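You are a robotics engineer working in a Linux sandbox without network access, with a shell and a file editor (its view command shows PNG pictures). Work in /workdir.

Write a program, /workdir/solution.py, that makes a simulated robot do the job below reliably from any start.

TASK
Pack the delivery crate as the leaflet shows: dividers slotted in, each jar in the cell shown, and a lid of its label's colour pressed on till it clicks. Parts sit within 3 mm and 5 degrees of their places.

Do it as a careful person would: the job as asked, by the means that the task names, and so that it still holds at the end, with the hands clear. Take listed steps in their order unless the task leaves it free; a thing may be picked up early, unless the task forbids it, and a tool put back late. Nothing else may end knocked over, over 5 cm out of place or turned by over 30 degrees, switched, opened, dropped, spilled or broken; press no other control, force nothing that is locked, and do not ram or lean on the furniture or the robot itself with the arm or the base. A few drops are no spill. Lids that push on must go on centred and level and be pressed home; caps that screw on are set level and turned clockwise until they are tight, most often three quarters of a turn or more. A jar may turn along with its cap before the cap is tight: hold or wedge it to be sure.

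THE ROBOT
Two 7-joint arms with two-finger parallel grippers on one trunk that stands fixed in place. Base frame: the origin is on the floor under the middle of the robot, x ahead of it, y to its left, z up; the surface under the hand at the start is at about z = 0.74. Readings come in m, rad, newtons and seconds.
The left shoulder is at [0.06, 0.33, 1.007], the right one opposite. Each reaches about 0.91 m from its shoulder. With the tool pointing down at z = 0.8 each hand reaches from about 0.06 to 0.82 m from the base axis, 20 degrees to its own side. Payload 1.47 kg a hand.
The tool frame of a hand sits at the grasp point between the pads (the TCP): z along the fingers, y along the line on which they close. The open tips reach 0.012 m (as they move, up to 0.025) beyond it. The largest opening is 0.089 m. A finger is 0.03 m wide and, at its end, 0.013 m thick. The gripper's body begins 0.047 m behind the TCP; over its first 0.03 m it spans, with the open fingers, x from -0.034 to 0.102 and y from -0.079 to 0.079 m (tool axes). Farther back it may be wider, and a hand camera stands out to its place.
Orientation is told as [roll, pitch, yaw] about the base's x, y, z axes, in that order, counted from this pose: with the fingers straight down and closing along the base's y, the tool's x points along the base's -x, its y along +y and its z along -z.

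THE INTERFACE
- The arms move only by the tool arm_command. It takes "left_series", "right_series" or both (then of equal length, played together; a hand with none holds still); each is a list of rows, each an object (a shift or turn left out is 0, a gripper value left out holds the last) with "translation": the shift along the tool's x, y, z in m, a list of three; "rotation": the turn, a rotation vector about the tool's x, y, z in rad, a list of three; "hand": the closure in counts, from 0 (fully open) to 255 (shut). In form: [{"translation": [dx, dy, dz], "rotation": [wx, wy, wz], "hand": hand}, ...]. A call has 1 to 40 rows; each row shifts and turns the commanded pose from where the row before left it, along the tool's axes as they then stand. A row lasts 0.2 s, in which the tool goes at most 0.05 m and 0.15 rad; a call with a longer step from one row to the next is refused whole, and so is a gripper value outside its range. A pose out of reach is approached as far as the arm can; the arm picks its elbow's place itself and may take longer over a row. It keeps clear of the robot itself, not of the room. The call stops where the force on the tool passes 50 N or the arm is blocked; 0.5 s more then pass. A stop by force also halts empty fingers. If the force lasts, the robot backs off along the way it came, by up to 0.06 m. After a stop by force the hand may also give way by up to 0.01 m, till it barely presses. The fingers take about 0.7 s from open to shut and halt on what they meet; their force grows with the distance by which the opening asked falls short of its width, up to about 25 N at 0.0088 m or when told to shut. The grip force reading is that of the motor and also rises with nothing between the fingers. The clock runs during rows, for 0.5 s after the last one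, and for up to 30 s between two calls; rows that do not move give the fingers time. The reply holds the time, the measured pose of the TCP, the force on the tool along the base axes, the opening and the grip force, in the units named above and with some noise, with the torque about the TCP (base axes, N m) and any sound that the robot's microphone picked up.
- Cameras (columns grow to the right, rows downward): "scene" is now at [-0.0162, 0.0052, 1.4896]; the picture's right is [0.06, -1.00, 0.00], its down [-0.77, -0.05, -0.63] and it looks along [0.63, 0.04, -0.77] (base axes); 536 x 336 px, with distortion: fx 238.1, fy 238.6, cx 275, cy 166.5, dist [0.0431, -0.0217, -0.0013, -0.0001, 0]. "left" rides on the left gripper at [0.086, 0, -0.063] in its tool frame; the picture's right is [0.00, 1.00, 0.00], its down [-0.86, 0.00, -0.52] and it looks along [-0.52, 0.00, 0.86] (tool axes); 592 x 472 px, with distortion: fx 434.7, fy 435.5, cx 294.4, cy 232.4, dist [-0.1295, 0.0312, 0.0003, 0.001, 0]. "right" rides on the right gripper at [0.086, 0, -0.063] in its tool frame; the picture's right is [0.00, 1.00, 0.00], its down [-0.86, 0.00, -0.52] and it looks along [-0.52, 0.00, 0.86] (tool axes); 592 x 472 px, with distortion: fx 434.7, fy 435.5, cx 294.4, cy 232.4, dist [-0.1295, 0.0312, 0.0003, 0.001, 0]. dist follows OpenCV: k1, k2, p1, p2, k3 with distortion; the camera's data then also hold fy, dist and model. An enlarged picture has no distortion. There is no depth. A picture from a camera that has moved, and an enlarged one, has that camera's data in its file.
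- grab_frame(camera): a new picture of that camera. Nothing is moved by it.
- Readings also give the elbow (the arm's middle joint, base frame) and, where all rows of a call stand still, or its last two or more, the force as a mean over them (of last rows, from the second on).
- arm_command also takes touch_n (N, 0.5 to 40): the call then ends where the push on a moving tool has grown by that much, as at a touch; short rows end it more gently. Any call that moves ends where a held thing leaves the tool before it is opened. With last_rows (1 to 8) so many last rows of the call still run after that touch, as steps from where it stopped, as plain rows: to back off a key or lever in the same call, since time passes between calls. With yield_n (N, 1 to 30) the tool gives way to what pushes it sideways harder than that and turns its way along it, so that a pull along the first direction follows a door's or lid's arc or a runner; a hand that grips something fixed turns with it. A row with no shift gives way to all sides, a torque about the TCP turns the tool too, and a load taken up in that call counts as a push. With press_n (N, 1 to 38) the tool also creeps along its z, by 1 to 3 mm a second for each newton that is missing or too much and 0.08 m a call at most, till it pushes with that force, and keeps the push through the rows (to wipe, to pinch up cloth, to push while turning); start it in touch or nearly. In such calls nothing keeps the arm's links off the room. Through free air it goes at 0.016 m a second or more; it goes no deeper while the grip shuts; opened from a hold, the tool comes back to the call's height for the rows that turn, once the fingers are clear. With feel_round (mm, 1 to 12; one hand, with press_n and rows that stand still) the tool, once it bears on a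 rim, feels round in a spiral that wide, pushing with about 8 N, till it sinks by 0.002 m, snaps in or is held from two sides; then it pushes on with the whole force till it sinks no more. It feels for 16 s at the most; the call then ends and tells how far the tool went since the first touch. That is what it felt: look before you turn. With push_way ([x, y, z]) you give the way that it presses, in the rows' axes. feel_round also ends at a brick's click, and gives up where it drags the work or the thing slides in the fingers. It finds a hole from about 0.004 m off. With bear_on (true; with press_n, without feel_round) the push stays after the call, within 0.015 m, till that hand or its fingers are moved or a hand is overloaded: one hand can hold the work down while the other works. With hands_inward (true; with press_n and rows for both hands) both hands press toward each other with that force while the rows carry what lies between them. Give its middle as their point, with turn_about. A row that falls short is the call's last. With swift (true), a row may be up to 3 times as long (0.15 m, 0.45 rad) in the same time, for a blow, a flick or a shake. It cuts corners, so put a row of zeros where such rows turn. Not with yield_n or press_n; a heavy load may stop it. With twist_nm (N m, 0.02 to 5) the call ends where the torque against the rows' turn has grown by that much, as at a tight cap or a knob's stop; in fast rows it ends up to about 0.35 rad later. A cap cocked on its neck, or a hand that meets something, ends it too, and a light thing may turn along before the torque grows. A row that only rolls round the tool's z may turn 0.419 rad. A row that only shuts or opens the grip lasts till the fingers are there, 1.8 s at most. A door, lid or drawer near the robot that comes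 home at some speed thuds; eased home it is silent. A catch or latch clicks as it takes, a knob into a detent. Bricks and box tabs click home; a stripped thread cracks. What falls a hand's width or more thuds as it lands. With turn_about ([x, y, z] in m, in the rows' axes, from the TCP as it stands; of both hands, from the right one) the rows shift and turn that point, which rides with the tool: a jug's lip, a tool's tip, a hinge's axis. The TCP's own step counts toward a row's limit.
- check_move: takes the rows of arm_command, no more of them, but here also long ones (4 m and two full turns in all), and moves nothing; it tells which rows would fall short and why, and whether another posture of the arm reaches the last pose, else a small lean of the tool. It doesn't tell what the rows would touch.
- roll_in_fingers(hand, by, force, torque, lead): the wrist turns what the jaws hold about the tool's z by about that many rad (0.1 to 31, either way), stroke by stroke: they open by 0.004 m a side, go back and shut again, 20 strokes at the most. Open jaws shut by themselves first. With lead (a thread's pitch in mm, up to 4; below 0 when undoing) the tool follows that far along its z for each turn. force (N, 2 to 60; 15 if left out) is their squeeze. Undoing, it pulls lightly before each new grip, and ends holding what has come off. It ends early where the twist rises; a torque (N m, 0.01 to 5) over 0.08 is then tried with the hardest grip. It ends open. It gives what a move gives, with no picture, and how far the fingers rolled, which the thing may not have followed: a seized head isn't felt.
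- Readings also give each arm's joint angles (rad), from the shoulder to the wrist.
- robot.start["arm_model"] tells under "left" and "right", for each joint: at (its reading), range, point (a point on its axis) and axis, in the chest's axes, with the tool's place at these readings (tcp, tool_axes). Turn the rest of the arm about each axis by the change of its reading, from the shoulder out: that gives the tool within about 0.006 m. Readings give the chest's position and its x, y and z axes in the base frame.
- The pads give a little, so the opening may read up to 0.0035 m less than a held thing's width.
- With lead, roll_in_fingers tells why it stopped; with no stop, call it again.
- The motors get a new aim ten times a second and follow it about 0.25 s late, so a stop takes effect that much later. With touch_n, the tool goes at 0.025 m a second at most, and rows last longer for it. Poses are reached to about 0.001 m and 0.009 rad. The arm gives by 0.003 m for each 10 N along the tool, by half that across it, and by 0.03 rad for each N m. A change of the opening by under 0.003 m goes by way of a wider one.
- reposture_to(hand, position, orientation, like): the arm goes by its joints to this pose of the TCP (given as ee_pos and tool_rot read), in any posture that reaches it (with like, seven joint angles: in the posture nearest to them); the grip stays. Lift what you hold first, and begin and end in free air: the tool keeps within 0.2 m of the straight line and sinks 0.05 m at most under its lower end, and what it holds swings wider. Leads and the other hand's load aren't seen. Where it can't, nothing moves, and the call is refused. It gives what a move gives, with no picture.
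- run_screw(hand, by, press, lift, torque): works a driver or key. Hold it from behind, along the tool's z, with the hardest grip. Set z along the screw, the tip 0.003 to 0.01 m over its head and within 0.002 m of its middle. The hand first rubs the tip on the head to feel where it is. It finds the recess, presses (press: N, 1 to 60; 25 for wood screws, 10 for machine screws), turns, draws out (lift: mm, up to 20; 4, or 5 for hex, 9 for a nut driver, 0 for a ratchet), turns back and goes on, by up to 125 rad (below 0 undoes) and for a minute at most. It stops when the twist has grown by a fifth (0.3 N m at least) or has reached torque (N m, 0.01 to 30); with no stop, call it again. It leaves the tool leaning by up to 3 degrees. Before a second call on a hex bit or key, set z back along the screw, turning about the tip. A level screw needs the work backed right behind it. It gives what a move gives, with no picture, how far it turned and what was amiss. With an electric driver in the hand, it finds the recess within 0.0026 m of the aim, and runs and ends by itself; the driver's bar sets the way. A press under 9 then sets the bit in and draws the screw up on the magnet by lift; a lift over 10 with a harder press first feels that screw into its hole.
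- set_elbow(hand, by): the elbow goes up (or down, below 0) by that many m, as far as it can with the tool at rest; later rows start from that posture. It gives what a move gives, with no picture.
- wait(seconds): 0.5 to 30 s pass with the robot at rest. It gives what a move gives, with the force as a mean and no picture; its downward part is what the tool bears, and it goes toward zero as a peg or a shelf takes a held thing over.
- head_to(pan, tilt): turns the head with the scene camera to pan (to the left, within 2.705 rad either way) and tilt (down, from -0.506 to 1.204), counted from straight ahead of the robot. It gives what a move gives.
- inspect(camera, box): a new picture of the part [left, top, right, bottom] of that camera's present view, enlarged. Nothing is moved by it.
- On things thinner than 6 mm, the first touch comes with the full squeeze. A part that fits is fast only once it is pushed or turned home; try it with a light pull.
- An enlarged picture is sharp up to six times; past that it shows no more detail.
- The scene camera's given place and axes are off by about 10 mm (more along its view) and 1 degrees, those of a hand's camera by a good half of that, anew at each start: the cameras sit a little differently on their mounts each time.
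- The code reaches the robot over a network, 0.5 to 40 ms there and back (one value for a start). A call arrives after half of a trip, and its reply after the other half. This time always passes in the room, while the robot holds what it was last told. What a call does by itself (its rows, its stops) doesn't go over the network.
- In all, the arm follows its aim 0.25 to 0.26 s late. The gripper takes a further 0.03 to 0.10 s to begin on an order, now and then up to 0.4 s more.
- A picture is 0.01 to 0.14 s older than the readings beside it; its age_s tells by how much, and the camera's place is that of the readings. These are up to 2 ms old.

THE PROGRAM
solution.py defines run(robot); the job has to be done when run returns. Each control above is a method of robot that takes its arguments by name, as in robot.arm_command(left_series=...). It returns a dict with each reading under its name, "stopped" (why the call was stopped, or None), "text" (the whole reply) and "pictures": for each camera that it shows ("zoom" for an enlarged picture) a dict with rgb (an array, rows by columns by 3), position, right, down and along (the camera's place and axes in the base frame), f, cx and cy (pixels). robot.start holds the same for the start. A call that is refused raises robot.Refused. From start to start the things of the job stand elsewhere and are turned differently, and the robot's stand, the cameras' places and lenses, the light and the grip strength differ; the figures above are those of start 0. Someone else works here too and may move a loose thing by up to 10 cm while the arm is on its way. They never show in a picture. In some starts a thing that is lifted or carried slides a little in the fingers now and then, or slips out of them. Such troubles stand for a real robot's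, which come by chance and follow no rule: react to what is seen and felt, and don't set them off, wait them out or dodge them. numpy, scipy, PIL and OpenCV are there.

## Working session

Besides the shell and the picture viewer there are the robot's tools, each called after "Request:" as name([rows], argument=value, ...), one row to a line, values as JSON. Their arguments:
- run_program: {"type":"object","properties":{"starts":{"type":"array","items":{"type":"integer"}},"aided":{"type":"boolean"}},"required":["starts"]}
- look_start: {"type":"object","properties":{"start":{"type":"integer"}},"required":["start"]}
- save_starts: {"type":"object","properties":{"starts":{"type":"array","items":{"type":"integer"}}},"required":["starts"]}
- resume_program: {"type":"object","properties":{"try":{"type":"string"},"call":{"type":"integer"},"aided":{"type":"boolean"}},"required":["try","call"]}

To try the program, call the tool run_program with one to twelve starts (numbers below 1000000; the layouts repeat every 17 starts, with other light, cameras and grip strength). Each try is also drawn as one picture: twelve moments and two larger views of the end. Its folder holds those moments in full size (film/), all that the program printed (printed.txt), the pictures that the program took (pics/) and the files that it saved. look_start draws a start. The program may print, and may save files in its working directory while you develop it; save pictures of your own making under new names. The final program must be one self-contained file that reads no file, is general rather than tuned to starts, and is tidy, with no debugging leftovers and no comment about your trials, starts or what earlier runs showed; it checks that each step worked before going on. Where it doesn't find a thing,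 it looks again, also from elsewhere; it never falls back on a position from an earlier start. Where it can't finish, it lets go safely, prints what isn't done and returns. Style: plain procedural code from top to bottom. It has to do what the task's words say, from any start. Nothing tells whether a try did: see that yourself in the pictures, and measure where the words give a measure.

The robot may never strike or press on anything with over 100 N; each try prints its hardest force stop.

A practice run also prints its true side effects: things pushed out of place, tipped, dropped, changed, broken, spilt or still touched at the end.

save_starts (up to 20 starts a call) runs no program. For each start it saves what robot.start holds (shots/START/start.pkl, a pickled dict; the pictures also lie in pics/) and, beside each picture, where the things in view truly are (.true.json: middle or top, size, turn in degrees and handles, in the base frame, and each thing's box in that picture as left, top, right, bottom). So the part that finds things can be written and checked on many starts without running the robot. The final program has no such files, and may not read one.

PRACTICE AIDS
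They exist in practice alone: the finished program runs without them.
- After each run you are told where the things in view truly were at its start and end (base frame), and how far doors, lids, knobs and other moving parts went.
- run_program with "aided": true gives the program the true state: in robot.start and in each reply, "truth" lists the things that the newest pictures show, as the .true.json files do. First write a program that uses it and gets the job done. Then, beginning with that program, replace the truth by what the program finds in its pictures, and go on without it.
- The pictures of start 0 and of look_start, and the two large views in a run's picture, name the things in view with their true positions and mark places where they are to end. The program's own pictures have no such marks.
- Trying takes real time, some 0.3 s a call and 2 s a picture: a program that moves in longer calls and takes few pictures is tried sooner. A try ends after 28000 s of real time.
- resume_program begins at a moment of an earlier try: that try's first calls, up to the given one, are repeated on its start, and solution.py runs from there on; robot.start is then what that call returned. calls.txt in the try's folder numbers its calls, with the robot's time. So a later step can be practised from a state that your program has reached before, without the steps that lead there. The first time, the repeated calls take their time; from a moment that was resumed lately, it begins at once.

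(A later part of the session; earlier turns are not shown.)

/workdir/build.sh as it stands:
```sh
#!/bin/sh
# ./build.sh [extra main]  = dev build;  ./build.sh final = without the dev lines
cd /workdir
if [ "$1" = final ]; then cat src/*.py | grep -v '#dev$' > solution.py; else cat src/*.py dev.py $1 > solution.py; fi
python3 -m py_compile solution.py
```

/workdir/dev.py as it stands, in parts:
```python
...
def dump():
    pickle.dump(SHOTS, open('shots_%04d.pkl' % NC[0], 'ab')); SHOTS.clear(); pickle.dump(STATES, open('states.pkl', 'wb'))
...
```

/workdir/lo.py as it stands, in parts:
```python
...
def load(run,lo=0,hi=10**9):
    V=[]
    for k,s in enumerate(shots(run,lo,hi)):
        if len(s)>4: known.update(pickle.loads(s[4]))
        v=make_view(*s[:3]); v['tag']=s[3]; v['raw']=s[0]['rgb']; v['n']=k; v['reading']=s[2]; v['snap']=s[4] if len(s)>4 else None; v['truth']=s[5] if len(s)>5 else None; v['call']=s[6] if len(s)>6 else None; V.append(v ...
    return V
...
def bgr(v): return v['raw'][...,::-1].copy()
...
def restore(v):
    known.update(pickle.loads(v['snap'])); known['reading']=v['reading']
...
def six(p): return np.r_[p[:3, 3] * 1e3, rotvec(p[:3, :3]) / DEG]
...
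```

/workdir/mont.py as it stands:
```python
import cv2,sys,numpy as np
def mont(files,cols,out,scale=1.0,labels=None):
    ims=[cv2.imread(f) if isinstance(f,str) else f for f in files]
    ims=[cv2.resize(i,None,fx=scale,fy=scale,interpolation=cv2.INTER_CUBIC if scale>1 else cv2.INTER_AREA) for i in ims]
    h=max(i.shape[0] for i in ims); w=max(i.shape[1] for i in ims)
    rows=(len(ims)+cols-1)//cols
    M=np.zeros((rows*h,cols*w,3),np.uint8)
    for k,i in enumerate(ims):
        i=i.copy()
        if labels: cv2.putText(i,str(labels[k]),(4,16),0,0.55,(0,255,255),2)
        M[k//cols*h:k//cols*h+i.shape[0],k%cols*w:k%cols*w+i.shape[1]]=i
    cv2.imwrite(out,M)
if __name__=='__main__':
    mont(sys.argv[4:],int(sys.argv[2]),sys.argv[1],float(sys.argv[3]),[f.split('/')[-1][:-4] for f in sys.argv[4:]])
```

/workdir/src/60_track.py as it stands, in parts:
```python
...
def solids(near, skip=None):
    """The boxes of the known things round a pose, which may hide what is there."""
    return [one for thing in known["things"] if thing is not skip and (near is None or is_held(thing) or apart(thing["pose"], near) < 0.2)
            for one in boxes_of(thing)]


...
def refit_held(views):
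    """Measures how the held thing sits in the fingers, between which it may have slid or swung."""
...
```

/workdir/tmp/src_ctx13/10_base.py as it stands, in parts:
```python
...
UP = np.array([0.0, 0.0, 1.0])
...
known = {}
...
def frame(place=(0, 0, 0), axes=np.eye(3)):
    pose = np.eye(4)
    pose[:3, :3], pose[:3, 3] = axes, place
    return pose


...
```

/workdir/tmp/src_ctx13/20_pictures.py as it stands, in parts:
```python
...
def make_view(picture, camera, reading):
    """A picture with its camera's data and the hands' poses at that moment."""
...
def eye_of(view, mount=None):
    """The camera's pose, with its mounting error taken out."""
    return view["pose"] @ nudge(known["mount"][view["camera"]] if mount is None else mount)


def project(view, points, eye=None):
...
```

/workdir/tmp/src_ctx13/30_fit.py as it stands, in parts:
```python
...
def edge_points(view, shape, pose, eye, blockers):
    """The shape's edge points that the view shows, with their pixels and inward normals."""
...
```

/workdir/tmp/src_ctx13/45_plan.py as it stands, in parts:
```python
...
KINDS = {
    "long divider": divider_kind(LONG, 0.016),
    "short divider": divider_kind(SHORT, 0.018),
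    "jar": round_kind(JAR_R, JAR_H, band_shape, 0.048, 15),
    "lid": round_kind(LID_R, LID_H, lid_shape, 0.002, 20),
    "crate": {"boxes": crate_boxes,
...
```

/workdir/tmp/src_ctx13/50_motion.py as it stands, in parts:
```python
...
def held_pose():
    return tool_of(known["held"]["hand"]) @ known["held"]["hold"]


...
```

View /workdir/tmp/a.png

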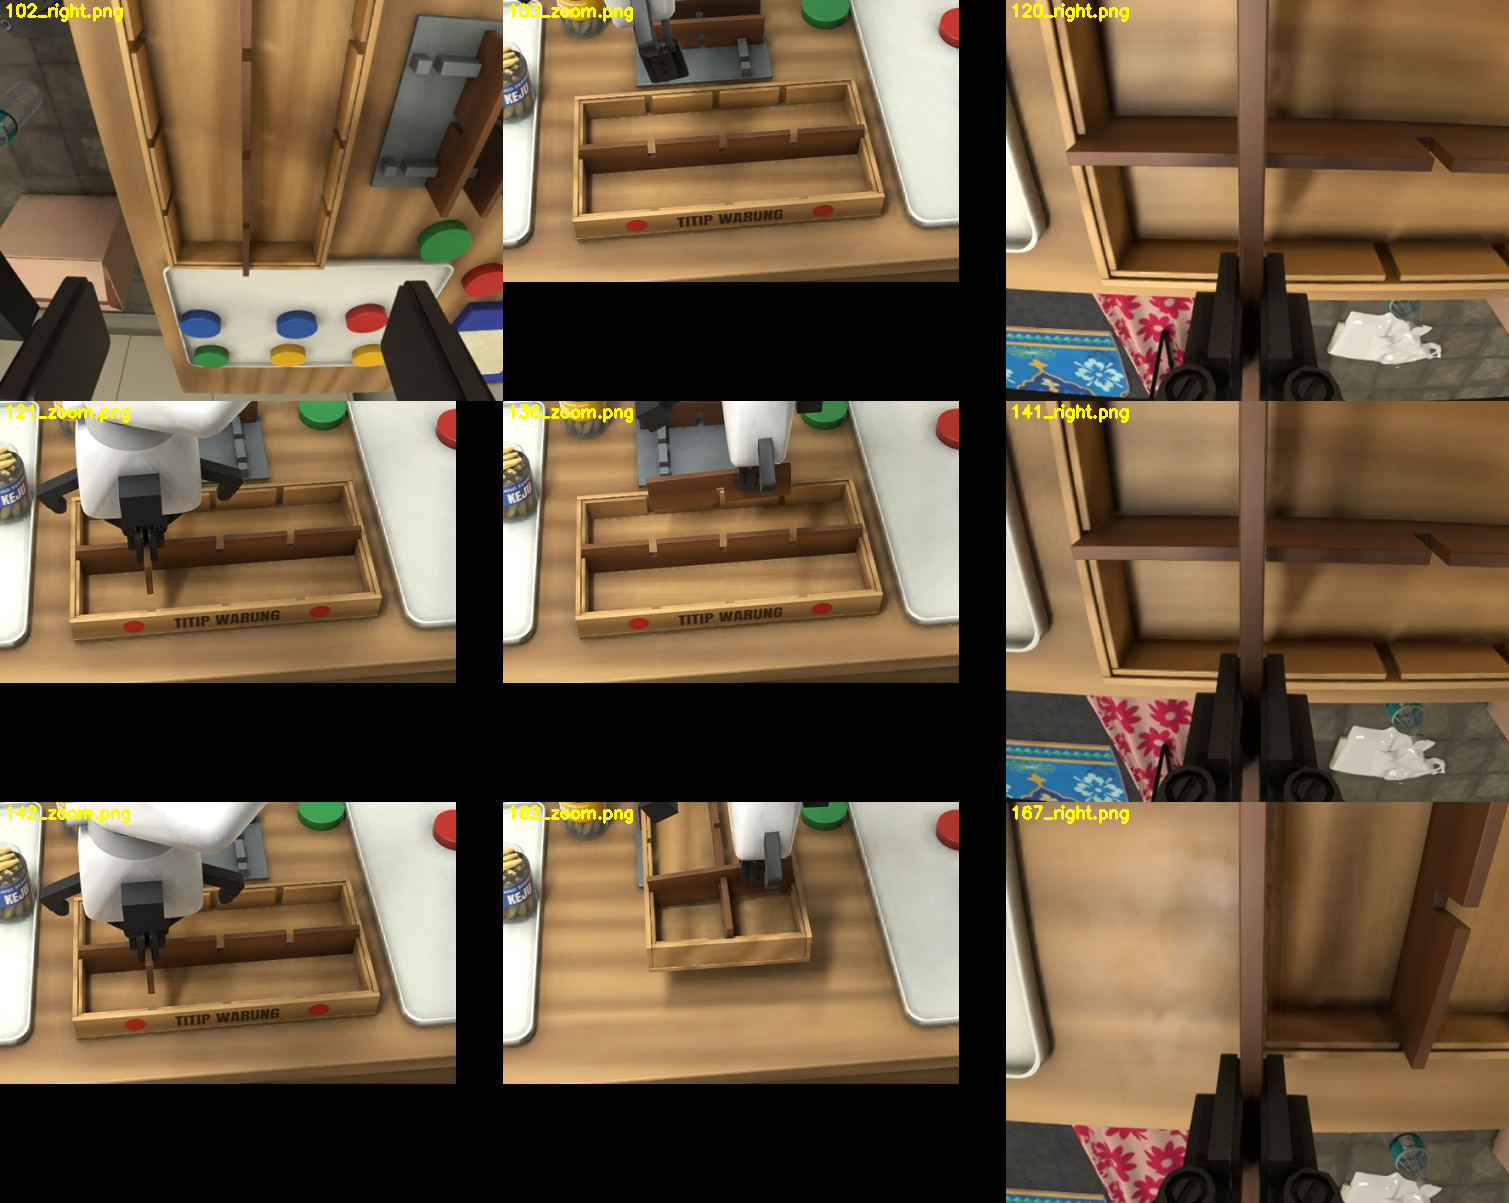

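```bash
cd /workdir && cat mk.sh; ls *.py; cat > tmp/stop5.py <<'EOF'
_ls = leaflet_steps
def leaflet_steps():
    return _ls()[:4]
def check_all(robot, attempt):
    pass
EOF
./build.sh tmp/stop5.py
```

```text
#!/bin/sh
# ./mk.sh "{layout: jobs}" seed
cd /workdir; sed "s/LAYOUT_TABLE/$(cat tmp/layouts.txt)/" main_drop.py > tmp/main.py; echo "SCENARIO = $1; SEED = $2" >> tmp/main.py; ./build.sh tmp/main.py
chk.py
dev.py
ds.py
ds2.py
ds3.py
e1.py
e2.py
e3.py
e4.py
e5.py
e6.py
ed.py
ev.py
ev2.py
kin.py
lib0.py
lo.py
main.py
main_div1.py
main_drop.py
main_lid.py
main_old2.py
main_stuck.py
main_x.py
mont.py
off.py
sh2.py
show.py
solution.py
t1.py
t10.py
t11.py
t12.py
t13.py
t14.py
t15.py
t16.py
t17.py
t18.py
t19.py
t2.py
t20.py
t21.py
t22.py
t23.py
t24.py
t25.py
t26.py
t27.py
t28.py
t29.py
t3.py
t30.py
t31.py
t32.py
t33.py
t34.py
t35.py
t36.py
t37.py
t38.py
t39.py
t4.py
t40.py
t41.py
t42.py
t43.py
t44.py
t45.py
t46.py
t47.py
t48.py
t49.py
t5.py
t50.py
t51.py
t52.py
t53.py
t54.py
t55.py
t56.py
t57.py
t58.py
t59.py
t6.py
t60.py
t61.py
t62.py
t63.py
t64.py
t65.py
t66.py
t67.py
t68.py
t69.py
t7.py
t70.py
t71.py
t72.py
t73.py
t74.py
t75.py
t76.py
t77.py
t78.py
t8.py
t80.py
t81.py
t82.py
t83.py
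t9.py
```

Request:
run_program(starts=[1369])

```text
start 1369: the program ran to its end; ended at 352 s after 180 calls; force stops 0; side effects: none; picture: runs/029_start1369/film.png
truly, at the start (base frame, m): delivery crate middle [0.518, -0.059, 0.759], turned -90.0 degrees; long divider middle [0.646, -0.05, 0.767], turned -90.0 degrees; short divider middle [0.682, -0.05, 0.767], turned -90.0 degrees; short divider middle [0.718, -0.05, 0.767], turned -90.0 degrees; short divider middle [0.754, -0.05, 0.767], turned -90.0 degrees; yellow label jar middle [0.686, 0.365, 0.783], turned -139.0 degrees; red label jar middle [0.5, 0.349, 0.783], turned -90.0 degrees; green label jar middle [0.506, 0.445, 0.779], turned -161.0 degrees; blue label jar middle [0.656, 0.278, 0.783], turned 24.0 degrees; green label jar middle [0.81, 0.206, 0.779], turned -3.0 degrees; yellow label jar middle [0.737, 0.083, 0.779], turned 134.0 degrees; blue label jar middle [0.614, 0.159, 0.783], turned -143.0 degrees; red label jar middle [0.576, 0.336, 0.783], turned 174.0 degrees; yellow jar lid middle [0.584, -0.463, 0.751], turned -17.0 degrees; red jar lid middle [0.813, -0.273, 0.747], turned 176.0 degrees; green jar lid middle [0.729, -0.199, 0.747], turned 150.0 degrees
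truly, at the end (base frame, m): delivery crate middle [0.518, -0.059, 0.759], turned -90.0 degrees; long divider middle [0.518, -0.059, 0.769], turned -90.0 degrees; short divider middle [0.518, 0.012, 0.769], turned -180.0 degrees; short divider middle [0.518, -0.058, 0.769], turned -180.0 degrees; short divider middle [0.518, -0.129, 0.769], turned -179.0 degrees; yellow label jar middle [0.686, 0.365, 0.783], turned -139.0 degrees; red label jar middle [0.5, 0.349, 0.783], turned -90.0 degrees; green label jar middle [0.506, 0.445, 0.779], turned -161.0 degrees; blue label jar middle [0.656, 0.278, 0.783], turned 24.0 degrees; green label jar middle [0.81, 0.206, 0.779], turned -3.0 degrees; yellow label jar middle [0.737, 0.083, 0.779], turned 134.0 degrees; blue label jar middle [0.614, 0.159, 0.783], turned -143.0 degrees; red label jar middle [0.576, 0.336, 0.783], turned 174.0 degrees; yellow jar lid middle [0.584, -0.463, 0.751], turned -17.0 degrees; red jar lid middle [0.813, -0.273, 0.747], turned 176.0 degrees; green jar lid middle [0.729, -0.199, 0.747], turned 150.0 degrees
The crate is packed.
```

```bash
cd /workdir && grep -hE " (try|at|floor|grasp .*divider|held|PLACED)" runs/029_start1369/log.txt | cut -c1-170; echo; for f in runs/02[3679]_*/log.txt; do awk -v f=$f '/ at 0/ {l=$0; n=$5} / try /{ if (l!="" && !fl) print f, l; l=""; fl=0} / floor /{fl=1}' $f; done | cut -c1-200; ls runs | wc -l
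```

```text
 125.1 #52 grasp long divider None right [646.6  -50.27 786.72] lean 0 yaw -90 room 8.0
 151.2 #69   try 0.0 0 [-0.54  0.03 32.53 -0.17 -0.07  0.09]
 152.5 #70    at 0.038 [-0.54  0.03 32.53] False -0.04 F=[-0.08, 0.08, -0.53] T=[-0.04, -0
 156.2 #72    at 0.024 [-0.14  0.73 23.83] False -0.02 F=[-0.14, -0.17, -0.54] T=[-0.02, 0
 159.6 #74    at 0.016 [ 0.26  0.43 15.93] False 0.01 F=[-0.17, 0.07, -0.4] T=[0.01, -0.0
 163.7 #76    at 0.005 [-0.54  0.63  5.43] False 0.00 F=[0.2, 0.02, -0.42] T=[0.0, 0.02, 
 166.1 #77    floor [-0.44 -0.27 -0.37] True
 173.6 #83 PLACED long divider None [-0.1  -0.27  0.06  0.01  0.04] 0.3 0.1
 177.7 #85 grasp short divider None right [682.17 -83.74 788.7 ] lean 0 yaw -90 room 6.0
 202.9 #99   try 0.0 0 [-0.38  0.12 44.51 -0.12 -0.02 -0.11]
 206.1 #101    at 0.038 [-0.28 -0.78 37.71] False -0.00 F=[0.37, 0.05, -0.16] T=[-0.01, 0.0
 210.6 #103    at 0.024 [-0.18  0.12 24.71] False 0.00 F=[-0.08, 0.06, -0.22] T=[0.01, 0.0
 214.3 #105    at 0.016 [ 0.52  0.62 16.01] False -0.01 F=[0.19, 0.06, -0.36] T=[-0.02, 0.0
 218.3 #107    at 0.005 [-0.08 -0.48  5.21] False 0.03 F=[0.23, -0.11, -0.3] T=[0.02, -0.0
 220.4 #108    floor [0.12 0.42 0.01] True
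 228.1 #114 PLACED short divider None [-0.02  0.92  0.07  0.07  0.27] 0.9 0.2
 234.3 #116 grasp short divider None right [718.31 -85.74 789.89] lean 5 yaw -90 room 6.3
 261.1 #130   try 0.0 0 [ 0.03  0.39 44.32 -0.01 -0.07  0.04]
 264.3 #132    at 0.038 [ 0.23 -0.41 38.32] False -0.01 F=[0.26, -0.07, -0.2] T=[0.0, 0.01,
 268.8 #134    at 0.024 [-0.27 -0.01 24.22] False 0.01 F=[0.03, -0.05, -0.38] T=[-0.03, -0
 272.3 #136    at 0.016 [-0.07 -0.31 15.82] False 0.00 F=[-0.04, 0.1, 0.01] T=[0.01, 0.0, 
 276.4 #138    at 0.005 [-0.27  0.19  4.72] False -0.02 F=[-0.28, 0.31, -0.38] T=[0.03, 0.0
 278.8 #139    floor [-0.27  0.59 -0.38] True
 286.5 #145 PLACED short divider None [-0.17  0.57  0.08  0.04 -0.03] 0.6 0.1
 291.2 #147 grasp short divider None right [754.19 -95.93 792.77] lean 30 yaw -90 room 6.5
 321.0 #164   try 0.0 0 [-0.24 -0.31 44.62 -0.04  0.06  0.4 ]
 324.2 #166    at 0.038 [-0.44  1.29 37.42] False -0.04 F=[0.05, 0.29, -0.4] T=[-0.03, 0.04
 328.7 #168    at 0.024 [-0.14 -0.41 23.22] False -0.02 F=[0.16, -0.27, 0.0] T=[0.02, 0.02,
 332.2 #170    at 0.016 [-0.04  0.29 16.32] False -0.01 F=[0.09, -0.41, -0.26] T=[0.02, 0.0
 336.2 #172    at 0.005 [-0.14  0.09  5.22] False 0.02 F=[-0.14, -0.03, -0.06] T=[0.01, -0
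 338.4 #173    floor [-0.34  0.29 -0.18] True
 346.8 #179 PLACED short divider None [-0.72  0.56  0.14 -0.02  0.09] 0.9 0.3

runs/023_start512/log.txt  293.4 #146    at 0.005 [ 0.36 -0.39  5.22] False -0.15 F=[0.2, -0.04, 1.24] T=[0.01, -0.15
runs/023_start518/log.txt  222.9 #102    at 0.038 [-0.12 -0.7  40.56] True 0.02 F=[-0.03, -0.22, 0.33] T=[0.01, 0.0
runs/023_start518/log.txt  370.5 #183    at 0.024 [ 1.15  0.05 26.57] True -0.00 F=[1.1, -0.24, 0.04] T=[-0.02, 0.0,
runs/023_start518/log.txt  403.9 #201    at 0.016 [-0.42 -0.26 20.19] True 0.02 F=[-0.01, 0.02, 0.5] T=[0.03, 0.02,
runs/023_start526/log.txt  353.6 #178    at 0.024 [ 0.8  -0.01 25.06] True -0.03 F=[0.92, 0.21, -0.25] T=[0.02, -0.0
runs/026_start689/log.txt  228.7 #110    at 0.024 [ 0.42 -0.09 26.35] True -0.00 F=[-0.11, -0.77, -0.11] T=[-0.04, 0
runs/026_start689/log.txt  388.7 #196    at 0.005 [0.49 0.12 6.76] True 0.03 F=[-0.28, 0.09, 0.17] T=[0.0, -0.03
runs/026_start691/log.txt  204.2 #98    at 0.024 [-0.23 -0.01 27.66] True -0.02 F=[-0.52, 0.1, 0.39] T=[-0.02, -0.0
runs/026_start691/log.txt  355.9 #184    at 0.024 [-0.37 -0.27 27.63] True -0.01 F=[0.11, -0.11, -0.38] T=[0.0, -0.0
runs/026_start695/log.txt  228.2 #106    at 0.024 [-0.25  0.34 28.85] True 0.08 F=[1.75, 0.03, 0.46] T=[0.03, -0.08
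runs/026_start695/log.txt  261.2 #124    at 0.024 [ 0.28  0.19 30.45] True 0.02 F=[-0.48, -0.38, 0.17] T=[0.01, -0.
runs/027_start1021/log.txt  248.5 #112    at 0.005 [ 0.67 -0.31  6.37] False 0.18 F=[-0.49, 0.02, 2.12] T=[0.0, -0.18
runs/027_start1023/log.txt  339.1 #165    at 0.024 [ 0.02 -0.53 29.77] True -0.19 F=[-0.47, -0.11, 1.22] T=[-0.02, -0
runs/027_start1034/log.txt  200.3 #85    at 0.024 [-0.51  0.49 24.01] False 0.13 F=[-0.2, -0.89, 0.5] T=[0.13, -0.02
runs/027_start1034/log.txt  232.3 #103    at 0.024 [ 0.22  0.06 25.06] False -0.13 F=[0.62, 1.46, 0.95] T=[-0.13, -0.0
152
```

```bash
cd /workdir && cat > solution.py <<'EOF'
def run(robot):
    print(robot.start["text"][:900])
    r = robot.wait(seconds=1)
    print(r["text"][:900])
    robot.grab_frame(camera="right")
    robot.inspect(camera="scene", box=[250, 130, 350, 200])
    print([(t["name"], t.get("middle"), {k: v for k, v in t.items() if k not in ("name", "middle", "box", "size")}) for t in robot.grab_frame(camera="scene")["truth"] if "div" in t["name"] or "crate" in t["name"]])
EOF
```

```text
(no output)
```

Request:
resume_program(try="028_start1369", call=107, aided=true)

```text
start 1369: the program ran to its end; ended at 219 s after 4 calls; force stops 0; side effects: cr short0 is still touched; picture: runs/030_start1369/film.png
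truly, at the start (base frame, m): delivery crate middle [0.518, -0.059, 0.759], turned -90.0 degrees; long divider middle [0.646, -0.05, 0.767], turned -90.0 degrees; short divider middle [0.682, -0.05, 0.767], turned -90.0 degrees; short divider middle [0.718, -0.05, 0.767], turned -90.0 degrees; short divider middle [0.754, -0.05, 0.767], turned -90.0 degrees; yellow label jar middle [0.686, 0.365, 0.783], turned -139.0 degrees; red label jar middle [0.5, 0.349, 0.783], turned -90.0 degrees; green label jar middle [0.506, 0.445, 0.779], turned -161.0 degrees; blue label jar middle [0.656, 0.278, 0.783], turned 24.0 degrees; green label jar middle [0.81, 0.206, 0.779], turned -3.0 degrees; yellow label jar middle [0.737, 0.083, 0.779], turned 134.0 degrees; blue label jar middle [0.614, 0.159, 0.783], turned -143.0 degrees; red label jar middle [0.576, 0.336, 0.783], turned 174.0 degrees; yellow jar lid middle [0.584, -0.463, 0.751], turned -17.0 degrees; red jar lid middle [0.813, -0.273, 0.747], turned 176.0 degrees; green jar lid middle [0.729, -0.199, 0.747], turned 150.0 degrees
truly, at the end (base frame, m): delivery crate middle [0.518, -0.059, 0.759], turned -90.0 degrees; long divider middle [0.518, -0.059, 0.769], turned -90.0 degrees; short divider middle [0.518, 0.01, 0.773], turned -180.0 degrees; short divider middle [0.718, -0.05, 0.767], turned -90.0 degrees; short divider middle [0.754, -0.05, 0.767], turned -90.0 degrees; yellow label jar middle [0.686, 0.365, 0.783], turned -139.0 degrees; red label jar middle [0.5, 0.349, 0.783], turned -90.0 degrees; green label jar middle [0.506, 0.445, 0.779], turned -161.0 degrees; blue label jar middle [0.656, 0.278, 0.783], turned 24.0 degrees; green label jar middle [0.81, 0.206, 0.779], turned -3.0 degrees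; yellow label jar middle [0.737, 0.083, 0.779], turned 134.0 degrees; blue label jar middle [0.614, 0.159, 0.783], turned -143.0 degrees; red label jar middle [0.576, 0.336, 0.783], turned 174.0 degrees; yellow jar lid middle [0.584, -0.463, 0.751], turned -17.0 degrees; red jar lid middle [0.813, -0.273, 0.747], turned 176.0 degrees; green jar lid middle [0.729, -0.199, 0.747], turned 150.0 degrees
clock: 217.2
left_ee_pos: [0.3001, 0.521, 1.0503]
left_tool_rot: [0.002, -0.002, 1.573]
left_contact_force: [-0.5, 0.6, 0.0]
left_mean force: [0.12, 0.02, -0.08]
left_torque: [0.02, 0.03, 0.01]
left_width: 0.0888
left_grip_force: 0.1
left_joint angles: [-0.681, -0.592, 0.009, 2.335, 0.002, 1.398, -2.244]
left_elbow: [-0.0319, 0.253, 1.2796]
right_ee_pos: [0.4848, 0.01, 0.7992]
right_tool_rot: [-0.004, 0.005, -3.135]
right_contact_force: [0.4, 0.2, -0.1]
right_mean force: [0.32, 0.29, 0.29]
right_torque: [0.02, -0.02, -0.01]
right_width: 0.0062
right_grip_force: 27.8
right_joint angles: [0.227, 0.518, 0.487, 1.927, -0.34, 0.771, 0.899]
right_elbow: [0.2369, -0.2647, 1.239]
right joints allow a turn about the tool's z of: [2.967, -4.363]
chest position: [0.0001, 0.0, 1.0069]
chest axes: [[1.0, 0.0, 0.0], [0.0, 1.0, 0.0], [0.0, 0.0, 1.0]]
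head pan, tilt: [-0.086, 0.874]
clock: 218.7
left_ee_pos: [0.3001, 0.521, 1.0503]
left_tool_rot: [0.002, -0.002, 1.573]
left_contact_force: [0.5, -0.7, 0.3]
left_mean force: [-0.03, -0.15, -0.1]
left_torque: [-0.03, 0.02, 0.03]
left_width: 0.0888
left_grip_force: 0.0
left_joint angles: [-0.681, -0.592, 0.009, 2.335, 0.002, 1.398, -2.244]
left_elbow: [-0.0319, 0.253, 1.2796]
right_ee_pos: [0.4847, 0.01, 0.7992]
right_tool_rot: [-0.004, 0.005, -3.135]
right_contact_force: [-0.2, -0.1, -0.4]
right_mean force: [0.02, -0.09, 0.22]
right_torque: [-0.01, -0.02, -0.05]
right_width: 0.0062
right_grip_force: 27.5
right_joint angles: [0.229, 0.518, 0.487, 1.927, -0.34, 0.771, 0.899]
right_elbow: [0.2348, -0.2652, 1.2401]
chest position: [0.0001, 0.0, 1.0069]
chest axes: [[1.0, 0.0, 0.0], [0.0, 1.0, 0.0], [0.0, 0.0, 1.0]]
head pan, tilt: [-0.086, 0.874]
[('delivery crate', None, {'centre': [0.518, -0.059, 0.759], 'yaw': -90.0, 'tilt': 0, 'foot_top_z': [0.74, 0.778]}), ('long divider', None, {'centre': [0.518, -0.059, 0.769], 'yaw': -90.0, 'tilt': 0, 'foot_top_z': [0.748, 0.79]}), ('short divider', None, {'centre': [0.518, 0.01, 0.773], 'yaw': -180.0, 'tilt': 3, 'foot_top_z': [0.748, 0.798]}), ('short divider', None, {'centre': [0.718, -0.05, 0.767], 'yaw': -90.0, 'tilt': 0, 'foot_top_z': [0.746, 0.788]}), ('short divider', None, {'centre': [0.754, -0.05, 0.767], 'yaw': -90.0, 'tilt': 0, 'foot_top_z': [0.746, 0.788]})]
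```

Request:
resume_program(try="028_start1369", call=130, aided=true)

```text
start 1369: the program ran to its end; ended at 264 s after 4 calls; force stops 0; side effects: cr short0 is still touched; picture: runs/031_start1369/film.png
truly, at the start (base frame, m): delivery crate middle [0.518, -0.059, 0.759], turned -90.0 degrees; long divider middle [0.646, -0.05, 0.767], turned -90.0 degrees; short divider middle [0.682, -0.05, 0.767], turned -90.0 degrees; short divider middle [0.718, -0.05, 0.767], turned -90.0 degrees; short divider middle [0.754, -0.05, 0.767], turned -90.0 degrees; yellow label jar middle [0.686, 0.365, 0.783], turned -139.0 degrees; red label jar middle [0.5, 0.349, 0.783], turned -90.0 degrees; green label jar middle [0.506, 0.445, 0.779], turned -161.0 degrees; blue label jar middle [0.656, 0.278, 0.783], turned 24.0 degrees; green label jar middle [0.81, 0.206, 0.779], turned -3.0 degrees; yellow label jar middle [0.737, 0.083, 0.779], turned 134.0 degrees; blue label jar middle [0.614, 0.159, 0.783], turned -143.0 degrees; red label jar middle [0.576, 0.336, 0.783], turned 174.0 degrees; yellow jar lid middle [0.584, -0.463, 0.751], turned -17.0 degrees; red jar lid middle [0.813, -0.273, 0.747], turned 176.0 degrees; green jar lid middle [0.729, -0.199, 0.747], turned 150.0 degrees
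truly, at the end (base frame, m): delivery crate middle [0.518, -0.059, 0.759], turned -90.0 degrees; long divider middle [0.518, -0.059, 0.769], turned -90.0 degrees; short divider middle [0.518, 0.011, 0.77], turned -179.0 degrees; yellow label jar middle [0.686, 0.365, 0.783], turned -139.0 degrees; red label jar middle [0.5, 0.349, 0.783], turned -90.0 degrees; green label jar middle [0.506, 0.445, 0.779], turned -161.0 degrees; blue label jar middle [0.656, 0.278, 0.783], turned 24.0 degrees; green label jar middle [0.81, 0.206, 0.779], turned -3.0 degrees; yellow label jar middle [0.737, 0.083, 0.779], turned 134.0 degrees; blue label jar middle [0.614, 0.159, 0.783], turned -143.0 degrees; red label jar middle [0.576, 0.336, 0.783], turned 174.0 degrees; yellow jar lid middle [0.584, -0.463, 0.751], turned -17.0 degrees; green jar lid middle [0.729, -0.199, 0.747], turned 150.0 degrees; blue jar lid middle [0.587, -0.365, 0.751], turned -89.0 degrees; green jar lid middle [0.466, -0.468, 0.751], turned -155.0 degrees; yellow jar lid middle [0.713, -0.468, 0.751], turned -95.0 degrees
clock: 262.0
left_ee_pos: [0.3001, 0.5209, 1.0503]
left_tool_rot: [0.002, -0.002, 1.573]
left_contact_force: [-0.5, 0.6, 0.0]
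left_mean force: [0.12, 0.02, -0.08]
left_torque: [0.02, 0.03, 0.01]
left_width: 0.0888
left_grip_force: 0.1
left_joint angles: [-0.679, -0.592, 0.007, 2.335, 0.002, 1.398, -2.243]
left_elbow: [-0.0319, 0.253, 1.2796]
right_ee_pos: [0.4841, 0.0105, 0.7953]
right_tool_rot: [0.003, 0.042, -3.131]
right_contact_force: [-0.2, 0.1, 0.9]
right_mean force: [-0.22, 0.22, 1.07]
right_torque: [0.02, -0.1, -0.01]
right_width: 0.0062
right_grip_force: 27.8
right_joint angles: [0.271, 0.504, 0.443, 1.955, -0.361, 0.726, 0.925]
right_elbow: [0.2319, -0.2597, 1.242]
right joints allow a turn about the tool's z of: [2.967, -4.363]
chest position: [0.0001, 0.0, 1.0069]
chest axes: [[1.0, 0.0, 0.0], [0.0, 1.0, 0.0], [0.0, 0.0, 1.0]]
head pan, tilt: [-0.086, 0.874]
clock: 263.5
left_ee_pos: [0.3001, 0.521, 1.0504]
left_tool_rot: [0.002, -0.002, 1.573]
left_contact_force: [0.5, -0.7, 0.3]
left_mean force: [-0.03, -0.15, -0.1]
left_torque: [-0.03, 0.02, 0.03]
left_width: 0.0888
left_grip_force: 0.0
left_joint angles: [-0.679, -0.592, 0.007, 2.335, 0.002, 1.398, -2.243]
left_elbow: [-0.0319, 0.253, 1.2796]
right_ee_pos: [0.4841, 0.0105, 0.7952]
right_tool_rot: [0.003, 0.042, -3.131]
right_contact_force: [-0.7, -0.1, 0.6]
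right_mean force: [-0.52, -0.11, 1.13]
right_torque: [-0.01, -0.1, -0.05]
right_width: 0.0062
right_grip_force: 27.5
right_joint angles: [0.271, 0.504, 0.443, 1.955, -0.361, 0.726, 0.925]
right_elbow: [0.2319, -0.2597, 1.242]
chest position: [0.0001, 0.0, 1.0069]
chest axes: [[1.0, 0.0, 0.0], [0.0, 1.0, 0.0], [0.0, 0.0, 1.0]]
head pan, tilt: [-0.086, 0.874]
[('delivery crate', None, {'centre': [0.518, -0.059, 0.759], 'yaw': -90.0, 'tilt': 0, 'foot_top_z': [0.74, 0.778]}), ('long divider', None, {'centre': [0.518, -0.059, 0.769], 'yaw': -90.0, 'tilt': 0, 'foot_top_z': [0.748, 0.79]}), ('short divider', None, {'centre': [0.518, 0.011, 0.77], 'yaw': -179.0, 'tilt': 1, 'foot_top_z': [0.748, 0.793]})]
```

```bash
cd /workdir && cat > solution.py <<'EOF'
def run(robot):
    def show(tag):
        t = robot.grab_frame(camera="right")["truth"]
        print(tag, [(x["name"][:6], x["centre"], x["yaw"], x["tilt"], x["foot_top_z"]) for x in t if "div" in x["name"] or "crate" in x["name"]][:3])
    for k in range(6):
        r = robot.arm_command(right_series=[{"translation": [0, 0, -0.003]}] * 2 + [{}] * 5)
        print(k, r["right_ee_pos"], r.get("right_mean force"), r["right_torque"])
        if k % 2: show(k)
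    r = robot.arm_command(right_series=[{"translation": [0, 0, 0.002]}] * 22 + [{}], touch_n=6)
    print(r["right_ee_pos"], r["right_contact_force"], r["stopped"])
    show("down")
    robot.arm_command(right_series=[{"hand": 200}, {}, {}])
    show("open")
    robot.arm_command(right_series=[{"translation": [0, 0, -0.01]}] * 6 + [{}])
    show("up")
EOF
```

```text
(no output)
```

Request:
resume_program(try="028_start1369", call=130, aided=true)

```text
start 1369: the program ran to its end; ended at 282 s after 15 calls; force stops 0; side effects: none; picture: runs/032_start1369/film.png
truly, at the start (base frame, m): delivery crate middle [0.518, -0.059, 0.759], turned -90.0 degrees; long divider middle [0.646, -0.05, 0.767], turned -90.0 degrees; short divider middle [0.682, -0.05, 0.767], turned -90.0 degrees; short divider middle [0.718, -0.05, 0.767], turned -90.0 degrees; short divider middle [0.754, -0.05, 0.767], turned -90.0 degrees; yellow label jar middle [0.686, 0.365, 0.783], turned -139.0 degrees; red label jar middle [0.5, 0.349, 0.783], turned -90.0 degrees; green label jar middle [0.506, 0.445, 0.779], turned -161.0 degrees; blue label jar middle [0.656, 0.278, 0.783], turned 24.0 degrees; green label jar middle [0.81, 0.206, 0.779], turned -3.0 degrees; yellow label jar middle [0.737, 0.083, 0.779], turned 134.0 degrees; blue label jar middle [0.614, 0.159, 0.783], turned -143.0 degrees; red label jar middle [0.576, 0.336, 0.783], turned 174.0 degrees; yellow jar lid middle [0.584, -0.463, 0.751], turned -17.0 degrees; red jar lid middle [0.813, -0.273, 0.747], turned 176.0 degrees; green jar lid middle [0.729, -0.199, 0.747], turned 150.0 degrees
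truly, at the end (base frame, m): delivery crate middle [0.518, -0.059, 0.759], turned -90.0 degrees; long divider middle [0.518, -0.059, 0.769], turned -90.0 degrees; short divider middle [0.518, 0.011, 0.769], turned -180.0 degrees; yellow label jar middle [0.686, 0.365, 0.783], turned -139.0 degrees; red label jar middle [0.5, 0.349, 0.783], turned -90.0 degrees; green label jar middle [0.506, 0.445, 0.779], turned -161.0 degrees; blue label jar middle [0.656, 0.278, 0.783], turned 24.0 degrees; green label jar middle [0.81, 0.206, 0.779], turned -3.0 degrees; yellow label jar middle [0.737, 0.083, 0.779], turned 134.0 degrees; blue label jar middle [0.614, 0.159, 0.783], turned -143.0 degrees; red label jar middle [0.576, 0.336, 0.783], turned 174.0 degrees; yellow jar lid middle [0.584, -0.463, 0.751], turned -17.0 degrees; green jar lid middle [0.729, -0.199, 0.747], turned 150.0 degrees; blue jar lid middle [0.587, -0.365, 0.751], turned -89.0 degrees; green jar lid middle [0.466, -0.468, 0.751], turned -155.0 degrees; yellow jar lid middle [0.713, -0.468, 0.751], turned -95.0 degrees
0 [0.484, 0.0103, 0.8008] [0.08, 0.05, -0.32] [0.01, 0.01, 0.0]
1 [0.484, 0.0106, 0.8056] [-0.28, -0.07, -0.06] [0.05, 0.02, 0.02]
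1 [('delive', [0.518, -0.059, 0.759], -90.0, 0, [0.74, 0.778]), ('long d', [0.518, -0.059, 0.769], -90.0, 0, [0.748, 0.79]), ('short ', [0.518, 0.011, 0.781], -179.0, 2, [0.758, 0.803])]
2 [0.4837, 0.0104, 0.8127] [-0.05, 0.15, -0.41] [-0.01, 0.02, 0.02]
3 [0.4837, 0.0097, 0.8189] [0.22, 0.87, 0.23] [0.04, -0.01, 0.05]
3 [('delive', [0.518, -0.059, 0.759], -90.0, 0, [0.74, 0.778]), ('long d', [0.518, -0.059, 0.769], -90.0, 0, [0.748, 0.79]), ('short ', [0.518, 0.01, 0.794], -179.0, 1, [0.771, 0.817])]
4 [0.4826, 0.0099, 0.824] [-0.18, -0.04, -0.23] [0.02, 0.01, 0.02]
5 [0.4825, 0.0104, 0.8297] [-0.07, 0.07, -0.37] [0.02, 0.01, 0.0]
5 [('delive', [0.518, -0.059, 0.759], -90.0, 0, [0.74, 0.778]), ('long d', [0.518, -0.059, 0.769], -90.0, 0, [0.748, 0.79]), ('short ', [0.517, 0.011, 0.805], -179.0, 2, [0.782, 0.827])]
[0.4838, 0.0108, 0.7932] [-0.5, -0.1, 0.4] stopped in row 22 (right hand): the force on the tool changed by as much as was asked; the commanded pose now lies on the row's line, as far along as the tool got
down [('delive', [0.518, -0.059, 0.759], -90.0, 0, [0.74, 0.778]), ('long d', [0.518, -0.059, 0.769], -90.0, 0, [0.748, 0.79]), ('short ', [0.518, 0.011, 0.769], -180.0, 0, [0.748, 0.79])]
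open [('delive', [0.518, -0.059, 0.759], -90.0, 0, [0.74, 0.778]), ('long d', [0.518, -0.059, 0.769], -90.0, 0, [0.748, 0.79]), ('short ', [0.518, 0.011, 0.769], -180.0, 0, [0.748, 0.79])]
up [('delive', [0.518, -0.059, 0.759], -90.0, 0, [0.74, 0.778]), ('long d', [0.518, -0.059, 0.769], -90.0, 0, [0.748, 0.79]), ('short ', [0.518, 0.011, 0.769], -180.0, 0, [0.748, 0.79])]
```

```bash
cd /workdir && cat > solution.py <<'EOF'
def run(robot):
    def show(tag):
        t = robot.grab_frame(camera="right")["truth"]
        print(tag, [(x["name"][:6], x["centre"], x["yaw"], x["tilt"], x["foot_top_z"]) for x in t if "div" in x["name"] or "crate" in x["name"]][:3])
    r = robot.arm_command(right_series=[{}] * 5)
    print(r["right_ee_pos"], r.get("right_mean force"), r["right_torque"])
    show(0)
    r = robot.arm_command(right_series=[{"translation": [0, 0, 0.003]}] * 39 + [{}], touch_n=6)
    print(r["right_ee_pos"], r["right_contact_force"], r["stopped"])
    show("down")
    robot.arm_command(right_series=[{"hand": 200}, {}, {}])
    show("open")
    robot.arm_command(right_series=[{"translation": [0, 0, -0.01]}] * 6 + [{}])
    show("up")
EOF
```

```text
(no output)
```

Request:
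resume_program(try="028_start1369", call=131, aided=true)

```text
start 1369: the program ran to its end; ended at 276 s after 8 calls; force stops 0; side effects: none; picture: runs/033_start1369/film.png
truly, at the start (base frame, m): delivery crate middle [0.518, -0.059, 0.759], turned -90.0 degrees; long divider middle [0.646, -0.05, 0.767], turned -90.0 degrees; short divider middle [0.682, -0.05, 0.767], turned -90.0 degrees; short divider middle [0.718, -0.05, 0.767], turned -90.0 degrees; short divider middle [0.754, -0.05, 0.767], turned -90.0 degrees; yellow label jar middle [0.686, 0.365, 0.783], turned -139.0 degrees; red label jar middle [0.5, 0.349, 0.783], turned -90.0 degrees; green label jar middle [0.506, 0.445, 0.779], turned -161.0 degrees; blue label jar middle [0.656, 0.278, 0.783], turned 24.0 degrees; green label jar middle [0.81, 0.206, 0.779], turned -3.0 degrees; yellow label jar middle [0.737, 0.083, 0.779], turned 134.0 degrees; blue label jar middle [0.614, 0.159, 0.783], turned -143.0 degrees; red label jar middle [0.576, 0.336, 0.783], turned 174.0 degrees; yellow jar lid middle [0.584, -0.463, 0.751], turned -17.0 degrees; red jar lid middle [0.813, -0.273, 0.747], turned 176.0 degrees; green jar lid middle [0.729, -0.199, 0.747], turned 150.0 degrees
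truly, at the end (base frame, m): delivery crate middle [0.518, -0.059, 0.759], turned -90.0 degrees; long divider middle [0.518, -0.059, 0.769], turned -90.0 degrees; short divider middle [0.521, 0.01, 0.791], turned -179.0 degrees; short divider middle [0.718, -0.05, 0.767], turned -90.0 degrees; yellow label jar middle [0.686, 0.365, 0.783], turned -139.0 degrees; red label jar middle [0.5, 0.349, 0.783], turned -90.0 degrees; green label jar middle [0.506, 0.445, 0.779], turned -161.0 degrees; blue label jar middle [0.656, 0.278, 0.783], turned 24.0 degrees; green label jar middle [0.81, 0.206, 0.779], turned -3.0 degrees; yellow label jar middle [0.737, 0.083, 0.779], turned 134.0 degrees; blue label jar middle [0.614, 0.159, 0.783], turned -143.0 degrees; red label jar middle [0.576, 0.336, 0.783], turned 174.0 degrees; yellow jar lid middle [0.584, -0.463, 0.751], turned -17.0 degrees; red jar lid middle [0.813, -0.273, 0.747], turned 176.0 degrees; green jar lid middle [0.729, -0.199, 0.747], turned 150.0 degrees; blue jar lid middle [0.587, -0.365, 0.751], turned -89.0 degrees
[0.485, 0.0099, 0.8819] [0.12, 0.21, -0.17] [-0.01, 0.01, -0.03]
0 [('delive', [0.518, -0.059, 0.759], -90.0, 0, [0.74, 0.778]), ('long d', [0.518, -0.059, 0.769], -90.0, 0, [0.748, 0.79]), ('short ', [0.519, 0.01, 0.857], -179.0, 2, [0.834, 0.88])]
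[0.4872, 0.0103, 0.8096] [-0.8, -0.2, 1.0] stopped in row 27 (right hand): the force on the tool changed by as much as was asked; the commanded pose now lies on the row's line, as far along as the tool got
down [('delive', [0.518, -0.059, 0.759], -90.0, 0, [0.74, 0.778]), ('long d', [0.518, -0.059, 0.769], -90.0, 0, [0.748, 0.79]), ('short ', [0.522, 0.011, 0.791], -179.0, 7, [0.761, 0.82])]
open [('delive', [0.518, -0.059, 0.759], -90.0, 0, [0.74, 0.778]), ('long d', [0.518, -0.059, 0.769], -90.0, 0, [0.748, 0.79]), ('short ', [0.521, 0.01, 0.791], -179.0, 7, [0.761, 0.82])]
up [('delive', [0.518, -0.059, 0.759], -90.0, 0, [0.74, 0.778]), ('long d', [0.518, -0.059, 0.769], -90.0, 0, [0.748, 0.79]), ('short ', [0.521, 0.01, 0.791], -179.0, 7, [0.761, 0.82])]
```

```bash
cd /workdir && cat runs/028_start1369/pics/136_zoom.json | cut -c1-900; cat > solution.py <<'EOF'
import pickle
def run(robot):
    r = robot.arm_command(right_series=[{}] * 2)
    print(r["right_ee_pos"], r["right_tool_rot"])
    p = robot.inspect(camera="scene", box=[230, 120, 350, 200])
    print([(x["name"][:6], x["centre"], x["yaw"], x["tilt"], x["foot_top_z"]) for x in p["truth"] if "div" in x["name"] or "crate" in x["name"]])
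    pickle.dump((r, p), open("r.pkl", "wb"))
EOF
```

```text
{"position": [-0.0157, -0.0074, 1.4904], "right": [-0.0846, -0.9964, 0.0], "down": [-0.7646, 0.0649, -0.6413], "along": [0.639, -0.0542, -0.7673], "f": 1041.0, "cx": 253.5, "cy": 93.8, "age_s": 0.042}
```

Request:
resume_program(try="028_start1369", call=110, aided=true)

```text
start 1369: the program ran to its end; ended at 227 s after 2 calls; force stops 0; side effects: cr short0 is still touched; picture: runs/034_start1369/film.png
truly, at the start (base frame, m): delivery crate middle [0.518, -0.059, 0.759], turned -90.0 degrees; long divider middle [0.646, -0.05, 0.767], turned -90.0 degrees; short divider middle [0.682, -0.05, 0.767], turned -90.0 degrees; short divider middle [0.718, -0.05, 0.767], turned -90.0 degrees; short divider middle [0.754, -0.05, 0.767], turned -90.0 degrees; yellow label jar middle [0.686, 0.365, 0.783], turned -139.0 degrees; red label jar middle [0.5, 0.349, 0.783], turned -90.0 degrees; green label jar middle [0.506, 0.445, 0.779], turned -161.0 degrees; blue label jar middle [0.656, 0.278, 0.783], turned 24.0 degrees; green label jar middle [0.81, 0.206, 0.779], turned -3.0 degrees; yellow label jar middle [0.737, 0.083, 0.779], turned 134.0 degrees; blue label jar middle [0.614, 0.159, 0.783], turned -143.0 degrees; red label jar middle [0.576, 0.336, 0.783], turned 174.0 degrees; yellow jar lid middle [0.584, -0.463, 0.751], turned -17.0 degrees; red jar lid middle [0.813, -0.273, 0.747], turned 176.0 degrees; green jar lid middle [0.729, -0.199, 0.747], turned 150.0 degrees
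truly, at the end (base frame, m): delivery crate middle [0.518, -0.059, 0.759], turned -90.0 degrees; long divider middle [0.517, -0.059, 0.769], turned -89.0 degrees; short divider middle [0.548, -0.06, 0.832], turned -90.0 degrees; short divider middle [0.718, -0.05, 0.767], turned -90.0 degrees; short divider middle [0.754, -0.05, 0.767], turned -90.0 degrees; yellow label jar middle [0.686, 0.365, 0.783], turned -139.0 degrees; red label jar middle [0.5, 0.349, 0.783], turned -90.0 degrees; green label jar middle [0.506, 0.445, 0.779], turned -161.0 degrees; blue label jar middle [0.656, 0.278, 0.783], turned 24.0 degrees; green label jar middle [0.81, 0.206, 0.779], turned -3.0 degrees; yellow label jar middle [0.737, 0.083, 0.779], turned 134.0 degrees; blue label jar middle [0.614, 0.159, 0.783], turned -143.0 degrees; red label jar middle [0.576, 0.336, 0.783], turned 174.0 degrees; yellow jar lid middle [0.584, -0.463, 0.751], turned -17.0 degrees; red jar lid middle [0.813, -0.273, 0.747], turned 176.0 degrees; green jar lid middle [0.729, -0.199, 0.747], turned 150.0 degrees
[0.5485, -0.0929, 0.8579] [-0.002, 0.005, -1.569]
[('delive', [0.518, -0.059, 0.759], -90.0, 0, [0.74, 0.778]), ('long d', [0.517, -0.059, 0.769], -89.0, 0, [0.748, 0.79]), ('short ', [0.548, -0.06, 0.832], -90.0, 4, [0.806, 0.857]), ('short ', [0.718, -0.05, 0.767], -90.0, 0, [0.746, 0.788]), ('short ', [0.754, -0.05, 0.767], -90.0, 0, [0.746, 0.788])]
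```

```bash
cd /workdir && cat > tmp/t2.py <<'EOF'
exec(open("lo.py").read())
import copy
V=load('029_start1369',97,98); v=V[-1]; restore(v)
r,p=pickle.load(open('runs/034_start1369/r.pkl','rb'))
known['reading']=r
pic=json.load(open('runs/028_start1369/pics/136_zoom.json')); pic['rgb']=cv2.imread('runs/028_start1369/pics/136_zoom.png')[...,::-1]
known['verbose']=1
h0=known['held']['hold'].copy(); ims=[]
for P in (pic,p['pictures']['zoom']):
    known['held']['hold']=h0.copy()
    view=make_view(P,'scene',r); view['raw']=np.array(P['rgb'])
    print('nominal',six(held_pose()@frame(UP*0.021)))
    t=time.time(); refit_held([view]); print(time.time()-t)
    print('fit',six(held_pose()@frame(UP*0.021)))
    th=known['held']['thing']; q=held_pose()
    im=cv2.resize(bgr(view),None,fx=3,fy=3,interpolation=cv2.INTER_CUBIC)
    for pp in edge_points(view,KINDS[th['kind']]['shape'],q,eye_of(view),solids(q,th))[1]:
        cv2.circle(im,tuple(np.round((pp+0.5)*3-0.5).astype(int)),1,(255,0,255),-1)
    c=project(view,q[:3,3][None])[0]*3
    ims.append(im[max(0,int(c[1])-300):int(c[1])+200,int(c[0])-400:int(c[0])+400])
mont(ims,2,'tmp/a.png',1,['a','b'])
EOF
python3 tmp/t2.py
```

```text
nominal [548.98 -59.62 836.9    0.1    0.3  -89.94]
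   stay [0.73] 0.35
      cand [ -0.03   3.9  -19.61   1.86   0.     0.01] [0.58] 0.33
      cand [ -0.04   3.57 -19.3   -0.33   0.01  -0.01] [0.69] 0.33
      cand [ -0.02   4.57 -16.22   4.18   0.01  -0.03] [0.64] 0.42
      cand [ -0.01  -3.13 -13.39  -6.48  -0.     0.  ] [0.58] 0.39
      cand [ 0.09  9.7  26.27  3.66  0.   -0.02] [0.67] 0.05
      cand [ -0.02   2.05 -10.13  -0.43  -0.     0.06] [0.54] 0.50
      cand [ -0.07   3.71 -19.01  -1.33   0.01  -0.04] [0.63] 0.32
      cand [ 0.02 -3.52 -7.64 -8.65 -0.01  0.02] [0.64] 0.42
  held [-0.63  0.02  1.44  0.   -0.55 -0.01] [0.73]
7.93215799331665
fit [549.01 -58.8  838.34  -0.32  -0.13 -89.94]
nominal [548.98 -59.62 836.9    0.1    0.3  -89.94]
   stay [0.64] 0.36
      cand [ -0.02   4.46 -18.74   2.11   0.     0.01] [0.56] 0.30
      cand [ -0.07  -0.36 -19.6   -0.92   0.    -0.02] [0.64] 0.29
      cand [ -0.02   4.39 -18.99   1.67   0.     0.01] [0.58] 0.29
      cand [ -0.01  -3.54 -12.97  -6.26  -0.     0.01] [0.57] 0.36
      cand [ -0.06   4.19 -19.68  -0.69   0.    -0.01] [0.75] 0.27
      cand [ -0.04   3.77 -17.69  -4.51  -0.01  -0.01] [0.57] 0.25
      cand [  0.     4.21 -19.84  -0.62  -0.    -0.01] [0.72] 0.27
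      cand [ -0.05   4.96 -14.24   5.38   0.01  -0.02] [0.72] 0.37
   moved [ -0.08   5.13 -16.65   5.63   0.01  -0.01] [0.72] [0.64] 0.37
  held [ -4.9   -0.01 -14.26  -0.     5.38  -0.01] [0.72]
7.297246932983398
fit [548.94 -56.63 822.56   4.33   4.53 -89.88]
```

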